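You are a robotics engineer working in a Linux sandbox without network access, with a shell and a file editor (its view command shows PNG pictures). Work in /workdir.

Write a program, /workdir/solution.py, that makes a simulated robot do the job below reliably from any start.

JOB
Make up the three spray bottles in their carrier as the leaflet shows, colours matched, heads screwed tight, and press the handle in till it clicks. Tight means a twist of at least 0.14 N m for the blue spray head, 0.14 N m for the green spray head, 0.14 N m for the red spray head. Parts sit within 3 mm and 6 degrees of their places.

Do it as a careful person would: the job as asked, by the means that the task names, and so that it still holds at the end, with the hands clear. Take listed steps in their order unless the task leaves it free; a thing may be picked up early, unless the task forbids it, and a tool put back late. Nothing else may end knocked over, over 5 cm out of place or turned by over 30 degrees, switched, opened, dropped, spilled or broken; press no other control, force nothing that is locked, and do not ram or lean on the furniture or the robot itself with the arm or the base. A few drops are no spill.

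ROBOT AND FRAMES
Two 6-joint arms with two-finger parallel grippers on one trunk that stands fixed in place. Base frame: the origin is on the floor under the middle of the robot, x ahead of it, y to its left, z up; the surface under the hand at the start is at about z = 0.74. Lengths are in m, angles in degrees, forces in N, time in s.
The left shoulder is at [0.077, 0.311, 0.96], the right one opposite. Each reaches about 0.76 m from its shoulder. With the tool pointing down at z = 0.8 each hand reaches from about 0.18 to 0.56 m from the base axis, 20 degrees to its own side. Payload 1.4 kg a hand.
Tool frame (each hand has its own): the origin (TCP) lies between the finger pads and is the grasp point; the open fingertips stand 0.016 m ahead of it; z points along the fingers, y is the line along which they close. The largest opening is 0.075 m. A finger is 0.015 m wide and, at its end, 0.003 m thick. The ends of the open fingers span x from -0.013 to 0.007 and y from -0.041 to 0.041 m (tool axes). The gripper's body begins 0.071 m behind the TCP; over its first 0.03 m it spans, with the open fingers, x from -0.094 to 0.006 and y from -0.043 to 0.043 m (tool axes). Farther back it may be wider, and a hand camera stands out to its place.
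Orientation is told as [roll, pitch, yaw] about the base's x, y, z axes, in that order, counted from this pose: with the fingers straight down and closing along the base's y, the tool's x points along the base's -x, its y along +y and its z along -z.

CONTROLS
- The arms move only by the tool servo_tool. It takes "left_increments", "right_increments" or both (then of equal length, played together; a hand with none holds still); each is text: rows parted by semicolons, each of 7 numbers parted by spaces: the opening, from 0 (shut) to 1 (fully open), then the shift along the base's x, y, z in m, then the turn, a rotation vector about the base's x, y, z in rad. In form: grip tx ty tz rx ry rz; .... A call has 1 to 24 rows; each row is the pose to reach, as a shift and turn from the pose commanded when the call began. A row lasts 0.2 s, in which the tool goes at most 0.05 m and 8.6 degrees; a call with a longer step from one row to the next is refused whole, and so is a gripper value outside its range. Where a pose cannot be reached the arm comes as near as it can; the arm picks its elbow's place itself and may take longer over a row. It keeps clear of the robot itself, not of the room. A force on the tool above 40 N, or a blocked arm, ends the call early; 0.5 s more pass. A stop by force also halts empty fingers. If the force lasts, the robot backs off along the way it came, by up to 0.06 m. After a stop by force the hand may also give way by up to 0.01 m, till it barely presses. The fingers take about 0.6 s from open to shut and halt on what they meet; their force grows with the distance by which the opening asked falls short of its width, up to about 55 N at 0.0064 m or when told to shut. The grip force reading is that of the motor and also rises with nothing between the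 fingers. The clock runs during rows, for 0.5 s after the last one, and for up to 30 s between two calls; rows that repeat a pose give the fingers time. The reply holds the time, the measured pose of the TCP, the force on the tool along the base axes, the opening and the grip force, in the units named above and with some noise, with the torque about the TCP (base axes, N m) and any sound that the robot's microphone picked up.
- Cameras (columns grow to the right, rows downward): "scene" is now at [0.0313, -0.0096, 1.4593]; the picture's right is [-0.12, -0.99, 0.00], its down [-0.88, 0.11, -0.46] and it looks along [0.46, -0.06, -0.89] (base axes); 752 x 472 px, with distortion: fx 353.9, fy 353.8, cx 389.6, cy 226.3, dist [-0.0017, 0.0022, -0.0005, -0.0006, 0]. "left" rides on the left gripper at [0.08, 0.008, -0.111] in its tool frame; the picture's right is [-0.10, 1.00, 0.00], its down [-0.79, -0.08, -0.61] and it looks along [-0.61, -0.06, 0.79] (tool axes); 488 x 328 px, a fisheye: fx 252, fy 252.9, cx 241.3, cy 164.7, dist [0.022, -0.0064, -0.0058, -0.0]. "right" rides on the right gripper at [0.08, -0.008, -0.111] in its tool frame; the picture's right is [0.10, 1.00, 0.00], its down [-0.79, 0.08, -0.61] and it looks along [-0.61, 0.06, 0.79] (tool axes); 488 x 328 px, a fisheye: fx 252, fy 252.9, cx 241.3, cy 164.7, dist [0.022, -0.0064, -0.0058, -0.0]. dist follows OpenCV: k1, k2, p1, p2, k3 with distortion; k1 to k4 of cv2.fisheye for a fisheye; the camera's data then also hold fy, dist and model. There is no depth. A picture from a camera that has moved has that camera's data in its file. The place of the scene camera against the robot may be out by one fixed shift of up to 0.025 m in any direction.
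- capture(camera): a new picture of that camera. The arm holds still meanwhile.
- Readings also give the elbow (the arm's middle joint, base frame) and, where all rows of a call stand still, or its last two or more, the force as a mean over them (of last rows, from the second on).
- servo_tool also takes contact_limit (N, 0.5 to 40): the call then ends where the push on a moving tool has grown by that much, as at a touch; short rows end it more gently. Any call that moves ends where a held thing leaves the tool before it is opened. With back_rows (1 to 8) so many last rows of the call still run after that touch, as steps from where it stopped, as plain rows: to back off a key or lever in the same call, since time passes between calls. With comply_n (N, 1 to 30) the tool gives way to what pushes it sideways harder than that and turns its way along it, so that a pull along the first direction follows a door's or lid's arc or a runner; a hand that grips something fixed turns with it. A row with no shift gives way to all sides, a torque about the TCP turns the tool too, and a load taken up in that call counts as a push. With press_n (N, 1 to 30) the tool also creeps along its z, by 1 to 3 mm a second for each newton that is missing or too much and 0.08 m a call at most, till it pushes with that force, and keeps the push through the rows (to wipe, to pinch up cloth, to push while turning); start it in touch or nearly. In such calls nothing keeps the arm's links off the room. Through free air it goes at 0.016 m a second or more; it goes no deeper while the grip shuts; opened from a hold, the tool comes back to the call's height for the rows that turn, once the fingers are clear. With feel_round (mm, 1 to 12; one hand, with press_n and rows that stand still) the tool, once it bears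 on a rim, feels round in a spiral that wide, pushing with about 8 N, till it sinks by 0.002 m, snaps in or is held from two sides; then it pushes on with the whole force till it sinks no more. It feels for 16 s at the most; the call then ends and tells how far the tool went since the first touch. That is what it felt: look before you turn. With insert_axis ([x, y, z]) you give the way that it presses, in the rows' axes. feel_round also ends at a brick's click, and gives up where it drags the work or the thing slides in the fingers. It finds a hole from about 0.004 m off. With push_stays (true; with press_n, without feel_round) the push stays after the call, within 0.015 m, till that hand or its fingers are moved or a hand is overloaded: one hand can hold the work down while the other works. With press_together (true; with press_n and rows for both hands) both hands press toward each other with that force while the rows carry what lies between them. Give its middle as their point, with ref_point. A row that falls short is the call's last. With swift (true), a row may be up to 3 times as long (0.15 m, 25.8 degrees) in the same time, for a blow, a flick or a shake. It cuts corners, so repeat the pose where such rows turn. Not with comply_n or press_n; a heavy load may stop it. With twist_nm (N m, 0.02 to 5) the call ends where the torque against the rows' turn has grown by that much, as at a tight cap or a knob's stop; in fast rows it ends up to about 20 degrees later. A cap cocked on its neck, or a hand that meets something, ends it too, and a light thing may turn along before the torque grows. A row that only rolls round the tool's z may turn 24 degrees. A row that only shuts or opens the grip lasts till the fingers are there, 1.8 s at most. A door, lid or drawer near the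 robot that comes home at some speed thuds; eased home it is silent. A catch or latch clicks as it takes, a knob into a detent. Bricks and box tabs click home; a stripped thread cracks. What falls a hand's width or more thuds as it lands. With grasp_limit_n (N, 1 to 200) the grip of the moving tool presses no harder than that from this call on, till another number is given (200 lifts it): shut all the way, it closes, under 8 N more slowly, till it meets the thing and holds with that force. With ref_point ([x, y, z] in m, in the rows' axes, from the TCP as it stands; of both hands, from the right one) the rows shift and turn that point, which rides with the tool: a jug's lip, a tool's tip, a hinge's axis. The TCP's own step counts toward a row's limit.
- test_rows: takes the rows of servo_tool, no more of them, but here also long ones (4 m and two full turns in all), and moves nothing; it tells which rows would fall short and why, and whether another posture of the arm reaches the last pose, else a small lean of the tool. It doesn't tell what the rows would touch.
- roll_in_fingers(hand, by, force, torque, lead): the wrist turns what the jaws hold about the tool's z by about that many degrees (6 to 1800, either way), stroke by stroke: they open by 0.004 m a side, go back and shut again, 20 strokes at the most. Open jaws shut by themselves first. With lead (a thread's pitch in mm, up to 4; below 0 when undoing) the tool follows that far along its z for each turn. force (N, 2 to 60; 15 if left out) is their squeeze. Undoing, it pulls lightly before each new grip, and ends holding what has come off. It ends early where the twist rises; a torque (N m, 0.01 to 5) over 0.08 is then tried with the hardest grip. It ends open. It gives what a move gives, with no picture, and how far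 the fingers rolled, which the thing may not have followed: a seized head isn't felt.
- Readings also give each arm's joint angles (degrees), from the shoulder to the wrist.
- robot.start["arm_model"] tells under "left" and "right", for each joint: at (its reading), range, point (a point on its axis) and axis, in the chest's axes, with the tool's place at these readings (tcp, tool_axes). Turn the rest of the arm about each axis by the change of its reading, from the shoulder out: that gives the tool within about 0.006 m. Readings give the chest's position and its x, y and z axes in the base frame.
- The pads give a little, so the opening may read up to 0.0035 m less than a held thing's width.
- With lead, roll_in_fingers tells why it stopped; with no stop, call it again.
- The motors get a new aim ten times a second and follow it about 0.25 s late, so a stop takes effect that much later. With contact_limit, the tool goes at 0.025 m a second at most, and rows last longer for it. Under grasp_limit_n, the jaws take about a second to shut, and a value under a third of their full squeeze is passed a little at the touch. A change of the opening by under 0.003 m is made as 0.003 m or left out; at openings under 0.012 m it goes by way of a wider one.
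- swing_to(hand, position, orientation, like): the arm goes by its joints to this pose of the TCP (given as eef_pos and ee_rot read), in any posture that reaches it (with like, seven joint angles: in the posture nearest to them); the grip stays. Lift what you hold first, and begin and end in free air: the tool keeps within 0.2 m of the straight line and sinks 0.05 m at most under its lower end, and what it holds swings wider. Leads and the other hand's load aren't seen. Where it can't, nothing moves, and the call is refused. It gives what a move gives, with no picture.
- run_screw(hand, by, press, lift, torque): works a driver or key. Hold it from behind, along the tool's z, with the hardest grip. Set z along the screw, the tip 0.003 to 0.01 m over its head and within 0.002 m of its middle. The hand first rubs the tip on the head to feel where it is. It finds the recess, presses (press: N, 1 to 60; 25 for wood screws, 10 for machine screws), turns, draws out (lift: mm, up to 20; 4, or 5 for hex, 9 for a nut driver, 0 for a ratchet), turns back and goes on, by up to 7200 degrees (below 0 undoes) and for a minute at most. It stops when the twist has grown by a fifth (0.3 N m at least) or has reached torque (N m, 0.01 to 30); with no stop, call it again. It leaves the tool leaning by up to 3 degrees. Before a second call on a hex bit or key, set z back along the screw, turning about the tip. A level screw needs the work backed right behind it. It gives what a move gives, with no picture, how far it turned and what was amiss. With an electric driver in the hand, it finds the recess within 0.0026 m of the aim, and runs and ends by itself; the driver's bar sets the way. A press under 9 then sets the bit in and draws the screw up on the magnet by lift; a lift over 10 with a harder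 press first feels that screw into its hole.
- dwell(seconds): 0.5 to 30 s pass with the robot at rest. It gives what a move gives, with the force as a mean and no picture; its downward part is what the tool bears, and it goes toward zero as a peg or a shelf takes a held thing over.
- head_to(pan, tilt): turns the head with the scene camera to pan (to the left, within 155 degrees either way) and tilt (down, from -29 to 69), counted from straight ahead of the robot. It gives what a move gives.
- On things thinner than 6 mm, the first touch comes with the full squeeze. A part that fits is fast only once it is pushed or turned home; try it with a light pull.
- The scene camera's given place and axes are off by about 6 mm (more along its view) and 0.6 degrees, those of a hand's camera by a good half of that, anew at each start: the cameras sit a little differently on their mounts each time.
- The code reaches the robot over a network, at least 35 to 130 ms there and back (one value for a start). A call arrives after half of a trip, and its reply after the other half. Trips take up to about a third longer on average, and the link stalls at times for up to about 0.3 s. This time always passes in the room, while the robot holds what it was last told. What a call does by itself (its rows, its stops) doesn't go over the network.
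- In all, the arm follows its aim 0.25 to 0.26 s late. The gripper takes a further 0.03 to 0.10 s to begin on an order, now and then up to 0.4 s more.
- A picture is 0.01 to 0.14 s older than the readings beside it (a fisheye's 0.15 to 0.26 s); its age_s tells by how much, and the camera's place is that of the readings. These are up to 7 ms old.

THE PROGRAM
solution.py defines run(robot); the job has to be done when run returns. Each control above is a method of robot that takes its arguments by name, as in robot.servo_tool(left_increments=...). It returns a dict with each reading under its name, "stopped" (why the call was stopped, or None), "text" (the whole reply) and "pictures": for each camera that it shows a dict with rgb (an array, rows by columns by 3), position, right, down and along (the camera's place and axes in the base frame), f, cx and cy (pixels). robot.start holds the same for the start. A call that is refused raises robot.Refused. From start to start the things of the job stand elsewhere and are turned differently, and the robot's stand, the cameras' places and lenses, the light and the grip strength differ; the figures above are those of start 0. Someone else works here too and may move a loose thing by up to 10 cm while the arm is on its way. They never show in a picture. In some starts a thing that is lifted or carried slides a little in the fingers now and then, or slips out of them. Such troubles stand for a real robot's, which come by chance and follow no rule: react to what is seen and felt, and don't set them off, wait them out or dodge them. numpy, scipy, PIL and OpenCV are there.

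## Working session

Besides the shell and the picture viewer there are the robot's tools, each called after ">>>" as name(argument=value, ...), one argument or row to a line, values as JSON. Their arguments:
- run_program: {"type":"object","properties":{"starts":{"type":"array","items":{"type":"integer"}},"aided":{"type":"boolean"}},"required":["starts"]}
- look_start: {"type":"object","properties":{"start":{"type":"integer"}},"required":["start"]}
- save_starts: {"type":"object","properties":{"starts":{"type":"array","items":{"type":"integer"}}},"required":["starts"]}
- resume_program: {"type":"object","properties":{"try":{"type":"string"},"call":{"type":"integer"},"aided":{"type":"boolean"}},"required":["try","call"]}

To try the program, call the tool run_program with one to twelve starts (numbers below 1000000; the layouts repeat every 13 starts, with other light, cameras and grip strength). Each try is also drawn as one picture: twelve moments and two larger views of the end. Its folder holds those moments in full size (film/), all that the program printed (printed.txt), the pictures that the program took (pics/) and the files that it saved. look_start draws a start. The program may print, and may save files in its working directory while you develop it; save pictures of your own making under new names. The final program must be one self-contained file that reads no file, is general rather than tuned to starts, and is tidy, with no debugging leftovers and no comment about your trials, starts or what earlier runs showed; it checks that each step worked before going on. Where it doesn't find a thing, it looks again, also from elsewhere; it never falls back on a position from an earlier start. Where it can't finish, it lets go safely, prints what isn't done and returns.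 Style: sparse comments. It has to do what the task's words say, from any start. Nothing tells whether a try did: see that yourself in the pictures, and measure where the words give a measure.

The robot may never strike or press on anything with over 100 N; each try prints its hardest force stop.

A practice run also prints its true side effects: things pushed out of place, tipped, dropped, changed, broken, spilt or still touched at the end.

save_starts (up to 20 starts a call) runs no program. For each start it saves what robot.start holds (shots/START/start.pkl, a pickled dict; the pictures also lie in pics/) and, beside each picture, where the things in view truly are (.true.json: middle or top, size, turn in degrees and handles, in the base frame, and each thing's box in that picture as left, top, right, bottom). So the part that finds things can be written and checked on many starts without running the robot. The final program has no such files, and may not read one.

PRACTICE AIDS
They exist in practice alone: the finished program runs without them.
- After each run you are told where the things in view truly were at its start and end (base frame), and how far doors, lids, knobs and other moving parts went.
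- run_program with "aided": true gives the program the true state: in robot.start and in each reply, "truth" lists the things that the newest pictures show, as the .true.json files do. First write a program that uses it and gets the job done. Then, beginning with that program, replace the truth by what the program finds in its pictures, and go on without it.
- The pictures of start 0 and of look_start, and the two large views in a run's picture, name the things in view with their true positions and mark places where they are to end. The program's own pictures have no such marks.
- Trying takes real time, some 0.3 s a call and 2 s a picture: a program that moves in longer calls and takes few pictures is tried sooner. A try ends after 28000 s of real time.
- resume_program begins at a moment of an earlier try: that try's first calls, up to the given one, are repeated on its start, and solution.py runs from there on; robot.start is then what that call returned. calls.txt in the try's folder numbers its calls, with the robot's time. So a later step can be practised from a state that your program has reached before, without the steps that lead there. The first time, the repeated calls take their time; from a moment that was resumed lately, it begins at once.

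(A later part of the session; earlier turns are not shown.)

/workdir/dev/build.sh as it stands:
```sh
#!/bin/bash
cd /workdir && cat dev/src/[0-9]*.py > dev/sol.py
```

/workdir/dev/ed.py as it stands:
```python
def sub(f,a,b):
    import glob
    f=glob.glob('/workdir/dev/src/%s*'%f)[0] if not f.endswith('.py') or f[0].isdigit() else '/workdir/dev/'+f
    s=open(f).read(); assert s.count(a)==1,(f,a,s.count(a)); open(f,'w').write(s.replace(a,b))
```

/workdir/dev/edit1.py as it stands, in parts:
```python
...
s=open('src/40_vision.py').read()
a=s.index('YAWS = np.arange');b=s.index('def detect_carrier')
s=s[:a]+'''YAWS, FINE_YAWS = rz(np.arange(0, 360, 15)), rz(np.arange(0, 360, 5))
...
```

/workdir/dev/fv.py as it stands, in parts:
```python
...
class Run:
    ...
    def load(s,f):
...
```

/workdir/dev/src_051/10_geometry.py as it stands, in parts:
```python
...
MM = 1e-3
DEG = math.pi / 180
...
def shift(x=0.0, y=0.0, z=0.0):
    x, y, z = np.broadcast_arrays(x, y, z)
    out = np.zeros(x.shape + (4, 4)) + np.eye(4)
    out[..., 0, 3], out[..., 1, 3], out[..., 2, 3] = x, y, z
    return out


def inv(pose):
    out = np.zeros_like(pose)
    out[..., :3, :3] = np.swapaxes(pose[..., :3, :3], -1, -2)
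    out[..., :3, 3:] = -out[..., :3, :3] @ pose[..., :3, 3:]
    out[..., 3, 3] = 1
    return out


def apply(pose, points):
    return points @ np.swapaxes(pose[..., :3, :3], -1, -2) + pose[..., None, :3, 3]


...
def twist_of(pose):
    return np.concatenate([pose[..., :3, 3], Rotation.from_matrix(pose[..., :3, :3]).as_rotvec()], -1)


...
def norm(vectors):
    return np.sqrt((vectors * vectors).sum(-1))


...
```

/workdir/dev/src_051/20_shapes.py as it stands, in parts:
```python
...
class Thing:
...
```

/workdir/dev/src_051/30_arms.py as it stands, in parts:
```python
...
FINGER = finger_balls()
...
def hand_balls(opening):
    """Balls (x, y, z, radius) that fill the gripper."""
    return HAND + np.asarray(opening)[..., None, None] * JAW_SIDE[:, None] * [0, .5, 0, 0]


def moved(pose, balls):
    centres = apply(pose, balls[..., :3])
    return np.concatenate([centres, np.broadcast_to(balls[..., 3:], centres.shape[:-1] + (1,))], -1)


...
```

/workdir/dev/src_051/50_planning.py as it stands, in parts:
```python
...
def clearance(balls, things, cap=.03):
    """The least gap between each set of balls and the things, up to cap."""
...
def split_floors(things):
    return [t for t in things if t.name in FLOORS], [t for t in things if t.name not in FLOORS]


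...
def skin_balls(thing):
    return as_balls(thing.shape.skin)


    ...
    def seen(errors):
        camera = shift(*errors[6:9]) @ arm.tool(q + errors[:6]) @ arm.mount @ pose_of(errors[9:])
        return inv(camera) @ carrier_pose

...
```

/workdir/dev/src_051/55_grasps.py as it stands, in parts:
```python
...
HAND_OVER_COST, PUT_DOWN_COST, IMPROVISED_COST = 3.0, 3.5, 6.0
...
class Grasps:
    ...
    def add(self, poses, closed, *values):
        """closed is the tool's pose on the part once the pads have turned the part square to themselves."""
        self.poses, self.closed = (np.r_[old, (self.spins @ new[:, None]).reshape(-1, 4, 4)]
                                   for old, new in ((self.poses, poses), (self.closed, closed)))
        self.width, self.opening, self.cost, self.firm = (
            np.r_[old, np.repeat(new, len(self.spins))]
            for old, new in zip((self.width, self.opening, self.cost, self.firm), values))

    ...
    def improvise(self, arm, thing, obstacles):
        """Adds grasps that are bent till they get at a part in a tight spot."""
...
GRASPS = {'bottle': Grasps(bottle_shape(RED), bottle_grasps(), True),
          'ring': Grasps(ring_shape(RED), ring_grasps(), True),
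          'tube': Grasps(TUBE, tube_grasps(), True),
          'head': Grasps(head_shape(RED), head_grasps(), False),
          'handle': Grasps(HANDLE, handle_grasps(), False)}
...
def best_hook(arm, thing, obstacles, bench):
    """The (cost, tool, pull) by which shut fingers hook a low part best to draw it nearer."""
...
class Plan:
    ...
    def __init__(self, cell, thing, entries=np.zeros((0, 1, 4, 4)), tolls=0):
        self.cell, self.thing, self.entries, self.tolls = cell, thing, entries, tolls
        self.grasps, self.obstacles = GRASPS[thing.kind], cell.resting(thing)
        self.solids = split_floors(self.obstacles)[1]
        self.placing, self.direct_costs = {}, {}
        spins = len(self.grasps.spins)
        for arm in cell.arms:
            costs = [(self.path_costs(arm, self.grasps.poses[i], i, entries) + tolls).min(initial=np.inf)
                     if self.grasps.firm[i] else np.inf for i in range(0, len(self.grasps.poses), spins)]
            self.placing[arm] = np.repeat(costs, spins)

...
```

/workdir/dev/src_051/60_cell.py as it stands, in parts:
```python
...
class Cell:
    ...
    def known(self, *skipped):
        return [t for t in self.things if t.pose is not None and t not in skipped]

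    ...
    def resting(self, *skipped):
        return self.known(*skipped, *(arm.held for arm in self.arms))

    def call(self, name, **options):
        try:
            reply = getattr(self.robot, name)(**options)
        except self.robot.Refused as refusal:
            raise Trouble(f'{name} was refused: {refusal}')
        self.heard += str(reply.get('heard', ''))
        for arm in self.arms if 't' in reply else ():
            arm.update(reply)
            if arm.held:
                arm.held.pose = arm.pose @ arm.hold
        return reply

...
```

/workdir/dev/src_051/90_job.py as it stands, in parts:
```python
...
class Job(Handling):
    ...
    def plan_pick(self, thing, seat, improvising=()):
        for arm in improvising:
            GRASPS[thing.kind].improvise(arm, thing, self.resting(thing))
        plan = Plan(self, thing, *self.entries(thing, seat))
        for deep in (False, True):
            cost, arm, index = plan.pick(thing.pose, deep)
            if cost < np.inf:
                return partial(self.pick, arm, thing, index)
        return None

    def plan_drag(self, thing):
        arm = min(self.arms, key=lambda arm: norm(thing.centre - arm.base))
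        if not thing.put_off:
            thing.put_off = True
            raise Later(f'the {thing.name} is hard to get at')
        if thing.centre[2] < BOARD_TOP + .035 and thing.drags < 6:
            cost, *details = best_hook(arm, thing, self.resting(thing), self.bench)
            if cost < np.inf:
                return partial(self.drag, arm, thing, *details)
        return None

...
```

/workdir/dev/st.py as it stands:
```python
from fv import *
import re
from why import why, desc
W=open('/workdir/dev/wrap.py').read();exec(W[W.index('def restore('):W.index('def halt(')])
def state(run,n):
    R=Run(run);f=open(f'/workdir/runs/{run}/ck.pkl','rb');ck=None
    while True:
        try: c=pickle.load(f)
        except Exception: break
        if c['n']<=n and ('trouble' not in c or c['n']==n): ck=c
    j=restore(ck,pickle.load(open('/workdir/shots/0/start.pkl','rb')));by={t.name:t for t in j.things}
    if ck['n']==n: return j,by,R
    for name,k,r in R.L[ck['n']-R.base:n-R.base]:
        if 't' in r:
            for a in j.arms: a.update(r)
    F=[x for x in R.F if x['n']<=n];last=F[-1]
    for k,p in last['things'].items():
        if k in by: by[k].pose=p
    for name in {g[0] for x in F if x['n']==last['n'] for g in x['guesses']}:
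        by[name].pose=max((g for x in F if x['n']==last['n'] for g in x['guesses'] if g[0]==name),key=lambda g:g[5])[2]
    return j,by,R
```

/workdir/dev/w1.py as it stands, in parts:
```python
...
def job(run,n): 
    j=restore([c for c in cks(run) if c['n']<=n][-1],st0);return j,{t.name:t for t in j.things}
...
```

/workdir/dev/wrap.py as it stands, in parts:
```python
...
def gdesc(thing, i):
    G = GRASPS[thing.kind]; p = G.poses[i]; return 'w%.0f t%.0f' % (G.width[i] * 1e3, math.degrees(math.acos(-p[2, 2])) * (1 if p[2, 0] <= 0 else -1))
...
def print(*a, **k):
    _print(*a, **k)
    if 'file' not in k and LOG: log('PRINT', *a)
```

```bash
cd /workdir/runs/051_start88; n=$(grep -n "did not get hold" log.txt | head -1| cut -d: -f1); sed -n "$((n-14)),$((n+90))p" log.txt | grep -v "fit sight\|fit locate\|look \|refresh\|recover" | cut -c1-190
```

```text
 217  460.9  pick (inf,L,0){}
 217  460.9  pick (inf,L,0){}
 217  460.9  pick (14.4,L,2990) w7 t21{}
 217  460.9  pick L blue ring 2990 ()
 219  467.4    fit confirm blue ring 0.67/271 [ 1.   0.2  2.8  0.3 -0.8 -0.1]
 220  468.7    slide L miss [ 0.4  0.1 -1.3  0.1 -0.1 -0.3] F [ 2.5 -0.4 -0.3] 
 221  471.8    slide L miss [ 1.4 -0.5  3.1 -0.  -0.4 -0.1] F [-2.7  0.8  0.5] CL
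 222  472.9    slide L miss [-2.6  0.3 -2.6  0.2  0.7  0. ] F [ 2.7 -0.7 -0.5] 
 223  474.1    slide L miss [ 1.4  0.5  2.6 -0.1 -0.5 -0. ] F [-2.6  0.4  0.1] 
 224  475.3    slide L miss [ 0.6 -0.4  0.2 -0.1  0.1 -0. ] F [ 1.5 -0.1 -0.2] 
 225  477.5    set_jaws (L,0,18) open 0.0
 225  477.5    let_go L 0.0204
 226  478.6     set_jaws (L,0.0204) open 19.9
 227  481.5     withdraw L [-13.7  -4.6 -89.4  -0.1   0.7   0.1] F [-0.2  0.  -0.9]
 227  481.5  PRINT Trying again: the left hand did not get hold of the blue ring.
 231  486.5  ===== advance blue ring blue bottle
 232  486.5  locate blue ring
 236  495.4   sight 0.80/133 at [597.2 118.7 749.6] lean 1
 236  495.4  pick (16,L,2987) w7 t31{}
 236  495.4  pick L blue ring 2987 ()
 238  501.7    fit confirm blue ring 0.79/207 [-0.9  0.2  0.2 -0.  -0.4 -0.1]
 239  504.8    slide L miss [-0.3  1.3 -0.1  0.3  0.3  0.1] F [-2.5  0.7  0.1] CL
 240  506.0    slide L miss [-1.1 -0.1 -1.4 -0.   0.1  0.1] F [0.1 0.1 0.1] 
 241  507.2    slide L miss [ 1.3 -0.6  1.1 -0.1 -0.4 -0. ] F [-0.2  0.6 -0.1] 
 242  508.3    slide L miss [ 0.1 -0.5 -0.8  0.   0.1 -0. ] F [-0.4  0.1 -0.2] 
 243  510.5    set_jaws (L,0,18) open 0.0
 243  510.5    let_go L 0.0196
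 244  511.7     set_jaws (L,0.0196) open 19.9
 245  514.6     withdraw L [-48.8  -6.3 -85.3   0.2 -14.2  -0.2] F [ 2.4 -0.4 -0.4]
 245  514.6  PRINT Trying again: the left hand did not get hold of the blue ring.
 249  519.8  ===== advance blue ring blue bottle
 250  519.8  locate blue ring
 254  527.3   sight 0.68/187 at [596.5 118.3 749.9] lean 1
 254  527.3  pick (17.9,L,2987) w7 t31{}
 254  527.3  pick L blue ring 2987 ()
 256  532.9    fit confirm blue ring 0.65/305 [-0.   0.6  1.6  0.3 -0.2  0.6]
 257  534.3    slide L miss [ 0.2  1.6 -2.   0.2 -0.2  0.1] F [ 2.  -0.1 -0.2] 
 258  537.3    slide L miss [ 0.7 -0.8  1.8  0.2 -0.6 -0.4] F [-1.6  0.8  0.2] CL
 259  538.5    slide L miss [ 1.1  1.4  0.5 -0.   0.   0.2] F [ 0.9 -0.7  0.4] 
 260  539.7    slide L miss [-1.5  0.4 -2.7  0.   0.3 -0.1] F [ 3.   0.1 -0.4] 
 261  540.9    slide L miss [ 0.9 -1.   2.8 -0.1 -0.1  0.3] F [-2.   0.9  0.3] 
 262  542.0    slide L miss [-0.1  0.4 -1.1  0.1  0.  -0.1] F [ 2.  -0.7 -0.2] 
 263  544.2    set_jaws (L,0,18) open 0.0
 263  544.2    let_go L 0.0196
 264  545.8     set_jaws (L,0.0196) open 19.9
 265  548.6     withdraw L [-52.2  -7.3 -86.5   0.6   0.2  -0.1] F [-2.8  0.2 -0.3]
 265  548.6  PRINT Trying again: the left hand did not get hold of the blue ring.
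 269  553.8  ===== advance blue ring blue bottle
 270  553.8  locate blue ring
 274  560.3   sight 0.66/60 at [597.9 117.  749.6] lean 1
 274  560.3  pick (19.7,L,2987) w7 t31{}
 274  560.3  pick L blue ring 2987 ()
 276  564.4    fit confirm blue ring 0.65/185 [-1.3  2.2  0.8  0.2 -0.2 -0.1]
 277  567.5    slide L miss [ 2.2  0.7  0.4  0.  -0.6 -0.1] F [-0.1 -0.1  0.2] CL
 278  568.7    slide L miss [-0.8 -0.1 -1.1  0.1  0.3  0. ] F [ 2.9 -0.4 -0.5] 
 279  571.1    set_jaws (L,0,18) open 4.4
 279  571.1   close_in (L,blue ring) w7 t31 open 4.4
 280  573.5   slide L miss [ 0.5 -0.2  0.3 -0.1  0.   0.2] F [ 0.   0.1 -1. ]  part [ 0.6 -0.3  0.3]
 281  573.5   fit fitted blue ring 0.87/94 [ 0.5 -0.6  6.8 -3.   3.1  0. ]
 281  573.5  ===== advance blue ring blue bottle
 281  573.5  hand_over L 1642
 286  586.0   fit fitted blue ring 0.89/224 [-1.   1.   0.3 -0.8  1.4 -0.3]
 288  590.0    fit confirm blue ring 0.88/359 [ 0.9 -0.9  1.1  0.4  0.5 -0.1]
 289  593.2    slide R miss [ 0.  -0.   0.3 -0.  -0.1 -0. ] F [-0.8 -0.9 -0.7] CL
 290  595.6    set_jaws (R,0,18) open 39.0
 290  595.6   close_in (R,blue ring) w39 t140 open 39.0
 290  595.6   let_go L 0.0184
 291  596.8    set_jaws (L,0.0184) open 18.4
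 292  599.3    withdraw L [-30.   -1.7 -49.7   0.1  -0.3   0.3] F [-0.5 -0.5 -0.8]
 294  603.5   fit fitted blue ring 0.93/107 [ 0.   0.5  0.2  1.   0.3 -0.2]
 294  603.5  ===== advance blue ring blue bottle
```

```bash
cd /workdir/dev; cat fv.py | head -50; sed -n '/ 213  4/,/ 217  460.9  pick L/p' ../runs/051_start88/log.txt | cut -c1-170; grep -n "RESTS" -A6 src/40_vision.py | head -40
```

```text
from dv import *
import sol
class Run:
    def __init__(s,run):
        s.st,s.L=calls(run);f=open(f'/workdir/runs/{run}/fits.pkl','rb');s.F=[]
        while True:
            try: s.F.append(pickle.load(f))
            except Exception: break
        try: s.base=pickle.load(open(f'/workdir/runs/{run}/ck.pkl','rb'))['n'] if s.st.get('t',1)!=0 else 0
        except Exception: s.base=0
    def picture(s,n):
        name,k,r=s.L[n-1-s.base];return pic(r['pictures'][k['camera']])
    def truth(s,n): return {t['name'].replace('spray ','').replace('neck ','').replace('bottle carrier','carrier').replace('carrying ',''):t for t in s.L[n-1-s.base][2].get('truth') or []}
    def load(s,f):
        class R: start=pickle.load(open('/workdir/shots/0/start.pkl','rb'))
        global J
        if 'J' not in globals(): J=Job(R)
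        by={t.name:t for t in J.things};by['bench']=Thing('bench','fixture',BENCH)
        for t in J.things: t.pose=f['things'].get(t.name)
        for c,t in J.bottles.items(): t.shape=BS[c,t.name in f['tubed']]
        views=[View(s.picture(n),p,no,b) for n,p,no,b in f['views']]
        G=[]
        for n,start,pose,sigma,anchor,score in f['guesses']:
            g=Guess(by[n],start,sigma,anchor);g.pose=pose;g.score=score;G.append(g)
        return G,views,J.known()
    def refit(s,f):
        G,V,T=s.load(f)
        for g in G: g.pose=g.start
        return fit(G,V,T,*f['args'][0],**f['args'][1]),V,T
def overlay(G,V,T,zoom=3,crop=480):
    others=[(t.shape,t.pose) for t in T if all(t is not g.thing for g in G)];out=[]
    for v in V:
        im=draw(v,[(g.thing.shape,g.pose) for g in G],others,zoom);c=v.pixels(apply(G[0].pose,G[0].thing.shape.centre))[0]*zoom
        c=np.clip(c,crop/2,np.array(im.shape[1::-1])-crop/2)
        out.append(cv2.getRectSubPix(im,(crop,crop),tuple(map(float,c))))
    return out
BS={(c,k):bottle_shape(c,k) for c in COLOURS for k in (False,True)}
if __name__=='__main__':
    R=Run(sys.argv[1]);ims=[];lab=[];zoom=float(os.environ.get('Z',2)) if (os:=__import__('os')) else 2
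    for a in sys.argv[2:]:
        n,_,k=a.partition(':');c=[f for f in R.F if f['n']==int(n)]
        f=c[int(k)] if k else max([x for x in c if x['guesses'][0][0]==c[0]['guesses'][0][0]],key=lambda f:f['guesses'][0][5])
        o=overlay(*R.load(f),zoom=zoom,crop=400);ims+=o;lab+=['%s %s %.2f'%(a,f['who'],f['guesses'][0][5])]*len(o)
    montage(ims,min(4,len(ims)),labels=lab)
 213  454.5  locate blue ring
 215  459.1   look L [-14.  23.  11.]
 217  460.9   look L [-14.  23.  11.]
 217  460.9    fit sight blue ring 0.71/75 [ 0.6  0.5 -2.2 -0.8  0.  -0.1]
 217  460.9    fit sight blue ring 0.70/73 [ 1.6 -2.1 -1.5 -0.3 -0.  -0.1]
 217  460.9   sight 0.71/75 at [598.3 120.1 749.5] lean 1
 217  460.9   fit locate dip tube 1 0.00/0 [0. 0. 0. 0. 0. 0.]
 217  460.9   fit locate dip tube 2 0.00/0 [0. 0. 0. 0. 0. 0.]
 217  460.9   fit locate dip tube 3 0.82/124 [ 2.8 -9.1  0.2 -1.5  0.6 -0. ]
 217  460.9  pick (inf,L,0){}
 217  460.9  pick (inf,L,0){}
 217  460.9  pick (14.4,L,2990) w7 t21{}
 217  460.9  pick L blue ring 2990 ()
275:RESTS = {'ring': ([np.eye(4)], spread((20, 20, 3), (9, 9, 1))),
276-         'bottle': ([np.eye(4), *(shift(z=.022) @ YAWS @ ry(90))], spread((20, 20, 4), (1.5, 1.5, 10))),
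277-         'head': ([*(shift(z=.008) @ YAWS), *(shift(z=.019) @ YAWS @ rx(97)), *(shift(z=.019) @ YAWS @ rx(-97))],
278-                  spread((20, 20, 5), (8, 8, 12)))}
279-# For each coloured kind: the height of the middle of its coloured patch, and that patch's radius.
280-PATCHES = {'ring': (.0055, .02), 'bottle': (.048, .036), 'head': (.036, .036)}
281-# For each kind of rod: the length of its stem, whether that is light, and points in its dark end.
--
298:    rests, sigma = RESTS[thing.kind]
299-    others, guesses = [t for t in things if t is not thing], []
300-    scene = [(t.shape, t.pose) for t in others]
301-    for pixel, radius in patches(thing, view, others, allowed):
302-        found = []
303-        for rest in rests:
304-            spot = (rest @ shift(z=PATCHES[thing.kind][0]))[:3, 3]
```

```bash
cd /workdir/dev; OMP_NUM_THREADS=1 Z=3 python fv.py 051_start88 219 238 276 281; for r in 050_start75 049_start62 046_start49; do grep -n "sight 0\|confirm blue ring\|close_in (.,blue ring)\|fitted blue ring" ../runs/$r/log.txt | grep -B1 -A3 "confirm blue ring" | head -5 | cut -c1-150; done
```

```text
235: 236  461.0   sight 0.74/180 at [596.3 120.6 749.8] lean 1
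243: 238  468.2    fit confirm blue ring 0.75/253 [-0.8  1.1 -0.1  0.3  0.  -0.2]
248: 242  475.9   close_in (L,blue ring) w7 t33 open 5.0
250: 244  478.4   fit fitted blue ring 0.89/95 [-2.5  0.7  3.9 -6.6  5.7  1.5]
254: 248  488.9   fit fitted blue ring 0.93/211 [-0.9  0.6  0.1 -1.3  0.8 -0.2]
219: 228  487.4   sight 0.79/71 at [597.7 108.3 748.6] lean 1
227: 230  493.8    fit confirm blue ring 0.74/153 [-1.6  3.4  0.7 -0.9 -0.5  0.1]
235: 237  506.2   close_in (L,blue ring) w7 t27 open 5.3
242: 245  523.4    fit confirm blue ring 0.91/356 [ 1.9 -1.8  1.3  0.2 -0.2 -0.1]
245: 247  528.8   close_in (R,blue ring) w39 t130 open 39.1grep: ../runs/046_start49/log.txt: No such file or directory
```

View /workdir/v/a.png

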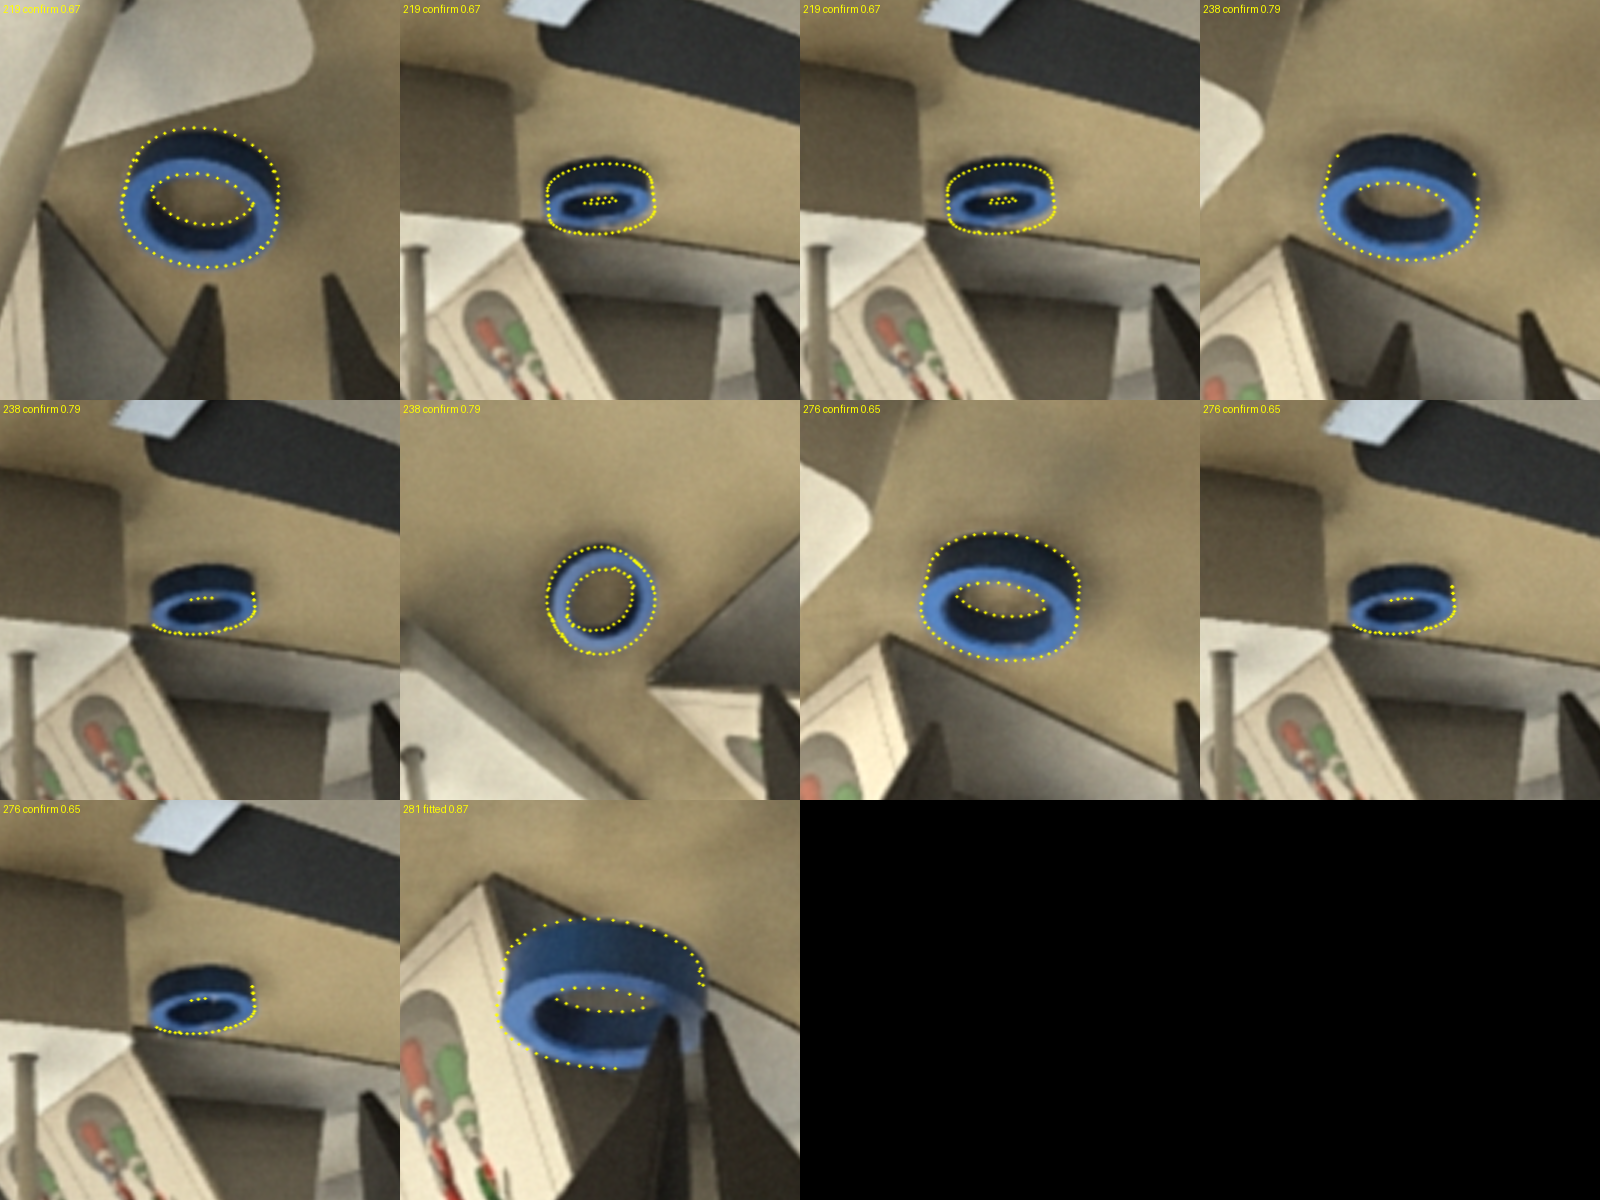

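```bash
cd /workdir/dev; cat > z2.py <<'EOF'
from w1 import *
from fv import Run
import glob
for d in sorted(glob.glob('/workdir/runs/05[01]_start*')):
    run=d.split('/')[-1];f=open(d+'/fits.pkl','rb');F=[]
    while True:
        try: F.append(pickle.load(f))
        except Exception: break
    j,by=job(run,300);floors=split_floors(j.known())[0];out=[];seen=set()
    for f in F:
        n,start,pose=f['guesses'][0][:3]
        if f['who']=='confirm' and n not in seen and by[n].kind in('ring','head','bottle'):
            seen.add(n);c=clearance(moved(start,skin_balls(by[n])),floors)*1e3+1
            r=min(norm((start[:3,3]-a.base)[:2]) for a in j.arms)
            out.append('%s%s %4.1f'%(n[0],by[n].kind[0],c))
    print(run[4:].ljust(9),' '.join(sorted(out,key=lambda s:s[1::-1])))
EOF
OMP_NUM_THREADS=1 python z2.py
```

```text
start100  bb -0.1 gb -0.3 rb  0.2 bh -3.4 gh -2.8 rh  5.1 br  0.8 gr -0.4 rr -1.3
start113  bb  0.5 gb  0.6 rb  0.3 bh -3.4 gh -2.3 rh  5.9 br -0.9 gr -0.1 rr -0.7
start35   bb  0.5 gb  1.2 rb -0.5 bh -4.0 gh -2.5 rh  5.9 br -0.7 gr -0.2 rr -0.9
start70   bb -4.3 gb -0.4 rb -1.9 bh -1.8 gh -1.9 rh -0.4 br -1.0 gr -2.6 rr  1.0
start72   bb  1.0 gb  0.6 rb  3.2 bh  0.5 gh  6.6 rh  7.6 br -1.7 gr  0.0 rr  0.2
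start73   bb  0.6 gb  0.2 rb  0.9 bh  0.6 gh  0.8 rh -1.3 br -0.0 gr  1.3 rr  0.4
start75   bb -4.0 gb -3.2 rb -0.8 bh  0.5 gh -0.8 rh  0.9 br -4.5 gr  1.4 rr -1.5
start77   bb -0.2 gb  0.1 rb -0.4 bh  0.7 gh -0.5 rh -0.3 br -0.9 gr  0.6 rr -0.2
start81   bb -0.0 gb -0.6 rb -0.6 bh  2.5 gh  2.9 rh -1.1 br  0.2 gr -1.1 rr  0.7
start82   bb  1.5 gb  3.1 rb  0.7 bh -1.9 gh -2.2 rh -1.8 br  2.3 gr -0.1 rr  1.6
start87   bb  0.2 gb  0.6 rb  0.0 bh -3.0 gh -2.9 rh  6.0 br -1.3 gr -0.0 rr -1.8
start90   bb  0.3 gb  0.6 rb  0.2 bh  0.4 gh -0.1 rh  0.1 br  0.1 gr  0.1 rr  0.5
start103  bb -0.4 gb  0.3 rb -0.5 bh  0.4 gh -0.9 rh -1.0 br -0.5 gr  0.1 rr  0.5
start78   bb -0.9 gb  0.5 rb -0.6 bh -2.0 gh -4.2 rh -0.7 br  1.0 gr -3.9 rr -1.0
start79   bb -3.0 gb -1.4 rb -1.6 bh  1.0 gh -2.4 rh -2.4 br -0.6 gr -2.3 rr -1.3
start80   bb  1.6 gb -3.6 rb -1.4 bh -2.9 gh  5.7 rh -2.2 br -0.5 gr -0.3 rr -1.9
start83   bb -4.2 gb -1.2 rb -2.5 bh -2.0 gh -1.5 rh -0.3 br -2.1 gr -0.9 rr  1.1
start84   bb -1.8 gb -2.9 rb -0.2 bh  1.2 gh -0.7 rh  7.1 br -1.5 gr -1.6 rr -1.2
start85   bb  2.2 gb -0.1 rb  3.5 bh -0.1 gh  6.4 rh  7.7 br -0.6 gr  0.2 rr  0.6
start86   bb  1.3 gb  0.9 rb  1.0 bh  0.5 gh -0.3 rh -0.2 br  1.0 gr  0.9 rr  1.3
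start88   bb -3.6 gb -2.2 rb -0.6 bh  0.5 gh -0.7 rh  1.2 br -4.5 gr  1.2 rr -0.8
start89   bb -0.8 gb -2.3 rb -0.6 bh -1.5 gh -2.5 rh -1.1 br -0.8 gr -0.7 rr -3.6
start94   bb -0.3 gb -0.4 rb -0.3 bh  1.3 gh  2.9 rh -0.6 br  0.8 gr -0.6 rr  0.6
start95   bb  1.7 gb  3.0 rb  1.0 bh -1.8 gh -1.4 rh -2.1 br  2.4 gr  0.7 rr  2.2
```

```bash
cd /workdir/dev; cat > e_.py <<'EOF'
from ed import sub
sub('60', '''    def call(self, name, **options):''', '''    def around(self, thing):
        """What rests round a part. If the part seems sunk in the floor, the floor is taken to lie that much lower."""
        floors, others = split_floors(self.resting(thing))
        sunk = shift(z=np.clip(clearance(moved(thing.pose, skin_balls(thing)), floors) + MM, -.005, 0))
        return [Thing(floor.name, floor.kind, floor.shape, pose=sunk @ floor.pose) for floor in floors] + others

    def call(self, name, **options):''')
sub('55', 'GRASPS[thing.kind], cell.resting(thing)', 'GRASPS[thing.kind], cell.around(thing)')
sub('90', 'improvise(arm, thing, self.resting(thing))', 'improvise(arm, thing, self.around(thing))')
sub('90', 'best_hook(arm, thing, self.resting(thing), self.bench)', 'best_hook(arm, thing, self.around(thing), self.bench)')
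EOF
python e_.py; ./build.sh; cat > z3.py <<'EOF'
from w1 import *
from fv import Run
np.set_printoptions(precision=2,suppress=True,linewidth=200)
for run,n,name in (('051_start88',219,'blue ring'),('050_start75',238,'blue ring'),('050_start35',660,'blue head'),('050_start113',690,'blue head'),('050_start82',447,'blue head'),('051_start78',140,'green ring'),('051_start89',140,'red ring')):
    f=open(f'/workdir/runs/{run}/fits.pkl','rb');F=[]
    while True:
        try: F.append(pickle.load(f))
        except Exception: break
    f=[f for f in F if f['who']=='confirm' and f['guesses'][0][0]==name][0]
    for mode in ('old','new'):
        j,by=job(run,f['n'])
        for t in j.things:
            if t.name in f['things']: t.pose=f['things'][t.name]
        t=by[name];t.pose=f['guesses'][0][1];G=GRASPS[t.kind]
        n0=(G.cost<IMPROVISED_COST).sum()
        for a in 'poses closed width opening cost firm'.split(): setattr(G,a,getattr(G,a)[:n0])
        if mode=='old': j.around=j.resting
        seat=j.bottles[t.colour]
        step=j.plan_pick(t,seat);imp=step is None
        step=step or j.plan_pick(t,seat,j.arms)
        if not step: print(run,name,mode,None);continue
        arm,_,i=step.args
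        tips=moved(G.poses[i],hand_balls(G.opening[i]))
        low=moved(t.pose,tips);low=(low[:,2]-low[:,3])
        print(run,name,mode,'improvised' if imp else 'usual',arm.side,gdesc(t,i) if 'gdesc' in globals() else G.width[i],'skew %.0f'%(norm(twist_of(inv(G.closed[i])@G.poses[i])[3:])/DEG),'cost %.1f'%G.cost[i],'finger lows over bottom',(np.array([low[:len(FINGER)].min(),low[len(FINGER):2*len(FINGER)].min()])-apply(t.pose,t.shape.skin)[:,2].min())*1e3)
EOF
OMP_NUM_THREADS=1 python z3.py
```

```text
051_start88 blue ring old improvised left 0.007 skew 8 cost 8.2 finger lows over bottom [6.63 9.17]
051_start88 blue ring new usual left 0.007 skew 0 cost 1.5 finger lows over bottom [2.87 6.93]
050_start75 blue ring old improvised left 0.007 skew 7 cost 8.6 finger lows over bottom [6.26 9.9 ]
050_start75 blue ring new usual left 0.007 skew 0 cost 1.5 finger lows over bottom [3.06 6.93]
050_start35 blue head old improvised right 0.007 skew 24 cost 10.2 finger lows over bottom [39.52 21.97]
050_start35 blue head new improvised right 0.007 skew 25 cost 10.5 finger lows over bottom [44.02 18.09]
050_start113 blue head old improvised right 0.007 skew 19 cost 10.1 finger lows over bottom [37.63 16.66]
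050_start113 blue head new improvised right 0.007 skew 22 cost 10.0 finger lows over bottom [43.68 20.13]
050_start82 blue head old improvised right 0.033 skew 3 cost 8.5 finger lows over bottom [27.64  3.09]
050_start82 blue head new usual right 0.033 skew 0 cost 2.0 finger lows over bottom [21.32  1.28]
051_start78 green ring old improvised left 0.007 skew 5 cost 7.5 finger lows over bottom [6.15 7.75]
051_start78 green ring new usual left 0.039 skew 0 cost 0.4 finger lows over bottom [3.69 2.94]
051_start89 red ring old usual left 0.007 skew 0 cost 1.3 finger lows over bottom [3.26 6.74]
051_start89 red ring new usual left 0.039 skew 0 cost 0.5 finger lows over bottom [3.74 3.  ]
```

```bash
cd /workdir/runs; n=$(grep -n "no free way" 051_start85/log.txt | head -1| cut -d: -f1); sed -n "$((n-8)),$((n+14))p" 051_start85/log.txt | cut -c1-170; n=$(grep -n "did not get hold" 051_start94/log.txt | head -1| cut -d: -f1); sed -n "$((n-12)),$((n+22))p" 051_start94/log.txt | grep -v "fit sight" | cut -c1-170;  n=$(grep -n "has turned" 051_start78/log.txt | head -1| cut -d: -f1); sed -n "$((n-12)),$((n+16))p" 051_start78/log.txt | grep -v "slide" | cut -c1-170
```

```text
 539 1080.6    fit confirm green head 0.91/448 [ 0.1  0.5  0.4  0.3 -0.  -0. ]
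 540 1083.8    slide R miss [ 0.5  0.1 -0.5 -0.2  0.2  0.1] F [-0.9  0.1  0.6] CL
 541 1085.5    set_jaws (R,0,40) open 33.0
 541 1085.5   close_in (R,green head) w33 t120 open 33.0
 542 1087.9   slide R miss [-0.5  0.2 -0.8  0.5  0.3  0.1] F [-0.   0.2 -1.4]  part [-0.5  0.2 -0.7]
 543 1087.9   fit fitted green head 0.74/83 [ 0.8 -0.7  0.2 -0.  -1.1 -2.5]
 543 1087.9  ===== advance green head green bottle
 543 1087.9  hand_over R 17
 543 1087.9  PRINT Trying again: the right arm has no free way.
 543 1087.9  ===== recover
 543 1087.9  recover
 545 1117.0   refresh
 547 1120.2  ===== advance green head green bottle
 547 1120.2  hand_over R 17
 551 1134.0   look L [ 0. 21.  5.]
 552 1134.0   fit fitted green head 0.75/226 [ 0.8  1.5 -0.3  0.2 -1.2  0.1]
 554 1138.4    fit confirm green head 0.77/307 [ 1.2  1.  -0.7 -0.3 -0.   0.1]
 555 1141.6    slide L miss [ 0.   0.3 -0.1  0.1  0.3  0.2] F [-0.8  0.7  0.1] CL
 556 1143.4    set_jaws (L,0,40) open 24.8
 556 1143.4   close_in (L,green head) w24 t70 open 24.8
 556 1143.4   let_go R 0.047
 557 1144.5    set_jaws (R,0.047) open 46.9
 558 1147.3    withdraw R [-40.2   7.6 -64.9   0.3  -0.3  -0.3] F [-0.4  0.2 -0.8]
 756 1398.0   set_jaws (L,0.04) open 39.6
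 757 1400.8   withdraw L [-15.   -1.3 -93.1  -0.3   0.3  -0.1] F [-2.2  0.9 -1.1]
 757 1400.8  ===== screw_on red head
 761 1411.2   fit confirm red head 0.91/110 [ 0.7  1.6  1.3  0.2 -0.3  1.1]
 762 1413.1   slide R miss [13.6  8.7  1.1  1.8 -2.6  0.2] F [-2.6 -1.1 -1.3] 
 763 1414.8   slide R miss [-5.3 -4.1 -1.7 -1.   1.2 -0.1] F [2.2 1.2 0. ] 
 764 1416.0   slide R miss [ 3.8  2.1  2.9  0.6 -1.   0.1] F [-3.  -1.7 -1.2] 
 765 1417.2   slide R miss [ 0.8  0.8 -1.4  0.1  0.1  0.1] F [-1.3 -0.4 -1.5] 
 766 1420.2   slide R miss [-9.3 -8.1 -1.8 -1.4  2.1 -0.4] F [1.8 0.8 0.8] CL
 766 1420.2   let_go R 0.04
 767 1421.3    set_jaws (R,0.04) open 40.0
 768 1423.9    withdraw R [-63.1 -11.1 -70.4   2.2 -16.   -2.5] F [-2.9 -0.8 -1.1]
 768 1423.9  PRINT Trying again: the right hand did not get hold of the red head.
 768 1423.9  ===== recover
 768 1423.9  recover
 770 1425.0   refresh
 774 1434.4   look L [-12.  18.   5.]
 776 1438.9   look L [-14.  -8.  15.]
 776 1438.9   fit inspect carrier 0.52/254 [ 0.3  1.5  0.7  0.4 -0.1 -0.2] | red bottle 0.45/112 [-0.6  0.9 -0.3  0.4 -0.2  0.1] | red head 0.85/248 [-0.7 -1.7  0.8 -0.7 
 776 1438.9  inspect [ -57.9    0.  -127.5] off 35.1
 776 1438.9  ===== screw_on red head
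 778 1444.5   fit confirm red head 0.79/121 [-0.6  1.4 -0.4 -0.5 -0.3  0.3]
 779 1447.8   slide L miss [-0.9  0.7 -1.3 -0.   0.4 -0.1] F [-0.8  0.3  0. ] CL
 780 1449.0   slide L miss [-1.4  0.  -1.1  0.   0.  -0.1] F [ 0.1  0.5 -0.2] 
 781 1450.2   slide L miss [ 0.3 -0.5  1.8 -0.1 -0.1  0. ] F [-1.9  1.  -0.5] 
 782 1451.8   set_jaws (L,0,200) open 32.9
 782 1451.8  close_in (L,red head) w33 t15 open 32.9
 785 1455.7   !! servo_tool {'stopped': 'stopped in row 4 (left hand): the torque grew by the amount asked; the commanded pose is now the measured one', 'stopped in row 4
 786 1456.9  stroke (L,-45,27) True {'twist_nm': 0.25}
 786 1456.9  let_go L
 787 1457.9   set_jaws (L,0.044) open 43.7
 788 1460.8   withdraw L [-11.   -0.3 -92.4   0.1   0.    0.2] F [-2.2  0.9 -1.1]
 791 1467.6   look L [-5. -6. 15.]
 793 1472.7   look L [-12.  18.   5.]
 793 1472.7   fit inspect carrier 0.57/324 [-0.7 -0.5 -0.9  0.1  0.  -0.1] | red bottle 0.46/98 [-0.7 -0.5 -0.7  0.2  0.2  0.1] | red head 0.82/219 [-0.9 -1.5  0.2 -0.6  
 389  782.9    set_jaws (R,0.047) open 47.1
 390  785.5    withdraw R [-40.4 -14.4 -60.7   0.5   0.1   0.2] F [ 0.   0.7 -0.7]
 392  790.8   fit fitted blue head 0.50/68 [-0.6  0.2  0.4 -1.  -0.9  0.3]
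 392  790.8   fit fitted blue head 0.51/72 [-6.4  3.2 -4.1  9.3  8.4 -6.6]
 392  790.8   fit fitted blue head 0.51/68 [  4.7  -6.    1.6 -10.5  -7.9   6.7]
 392  790.8   fit fitted blue head 0.57/76 [-10.5   0.3 -10.2  14.1  13.8 -12.4]
 392  790.8   fit fitted blue head 0.36/76 [ 12.6  -9.6   4.3 -10.3  -7.9   8.1]
 392  790.8  ===== advance blue head blue bottle
 392  790.8  insert L blue bottle
 396  805.6   look R [-13. -22.  13.]
 398  810.4   look R [  7. -28.   4.]
 399  810.4   fit fitted blue head 0.72/268 [  3.2   2.2   3.2   8.1 -13.6   0.3] | blue bottle 0.50/147 [-2.3 -1.3  2.   0.4  0.   0. ]
 399  810.4  PRINT Trying again: the blue head has turned in the fingers.
 399  810.4  ===== recover
 399  810.4  recover
 401  811.9   refresh
 405  824.1  ===== advance blue head blue bottle
 405  824.1  insert L blue bottle
 409  838.3   look R [-13. -22.  13.]
 411  843.1   look R [  7. -28.   4.]
 413  844.9   look R [  7. -28.   4.]
 414  844.9   fit fitted blue head 0.78/405 [-0.4  0.1  0.2  1.   0.2  0.1] | blue bottle 0.48/204 [ 0.   0.8  0.3  0.5  0.1 -0. ]
```

```bash
cd /workdir/dev && cat build.sh mk.sh && python lint.py | grep -v "unused local"; ./build.sh; awk 'length>120' sol.py; wc sol.py; diff -r src src_051
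```

```text
#!/bin/bash
cd /workdir && cat dev/src/[0-9]*.py > dev/sol.py
#!/bin/bash
cd /workdir && dev/build.sh && (cat dev/sol.py dev/wrap.py; echo "STOP = lambda job: ${1:-False}") > solution.py && python -c "import solution" && rm -rf __pycache__
  2670  16495 137867 sol.py
diff -r src/55_grasps.py src_051/55_grasps.py
187c187
<         self.grasps, self.obstacles = GRASPS[thing.kind], cell.around(thing)
---
>         self.grasps, self.obstacles = GRASPS[thing.kind], cell.resting(thing)
diff -r src/60_cell.py src_051/60_cell.py
46,51d45
<     def around(self, thing):
<         """What rests round a part. If the part seems sunk in the floor, the floor is taken to lie that much lower."""
<         floors, others = split_floors(self.resting(thing))
<         sunk = shift(z=np.clip(clearance(moved(thing.pose, skin_balls(thing)), floors) + MM, -.005, 0))
<         return [Thing(floor.name, floor.kind, floor.shape, pose=sunk @ floor.pose) for floor in floors] + others
< 
diff -r src/90_job.py src_051/90_job.py
39c39
<             GRASPS[thing.kind].improvise(arm, thing, self.around(thing))
---
>             GRASPS[thing.kind].improvise(arm, thing, self.resting(thing))
53c53
<             cost, *details = best_hook(arm, thing, self.around(thing), self.bench)
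---
>             cost, *details = best_hook(arm, thing, self.resting(thing), self.bench)
```

```bash
cd /workdir && ls runs | tail -3; dev/build.sh; cp dev/sol.py solution.py && python -c "import solution" && rm -rf __pycache__; cmp dev/sol.py solution.py && echo same; grep -n "open(\|pickle\|truth\|import " solution.py | head -20; for s in 91 92 93 96 97 98 99 101 102 104 105 106 107 108 109 110 111 112 114 115 116; do echo -n "$s:$((s%13)) "; done
```

```text
051_start89
051_start94
051_start95
same
5:import math
6:from contextlib import suppress
7:from functools import partial
8:from itertools import product
10:import cv2
11:import numpy as np
12:from scipy.sparse.csgraph import dijkstra
13:from scipy.spatial import ConvexHull
14:from scipy.spatial.distance import cdist
15:from scipy.spatial.transform import Rotation
91:0 92:1 93:2 96:5 97:6 98:7 99:8 101:10 102:11 104:0 105:1 106:2 107:3 108:4 109:5 110:6 111:7 112:8 114:10 115:11 116:12 
```

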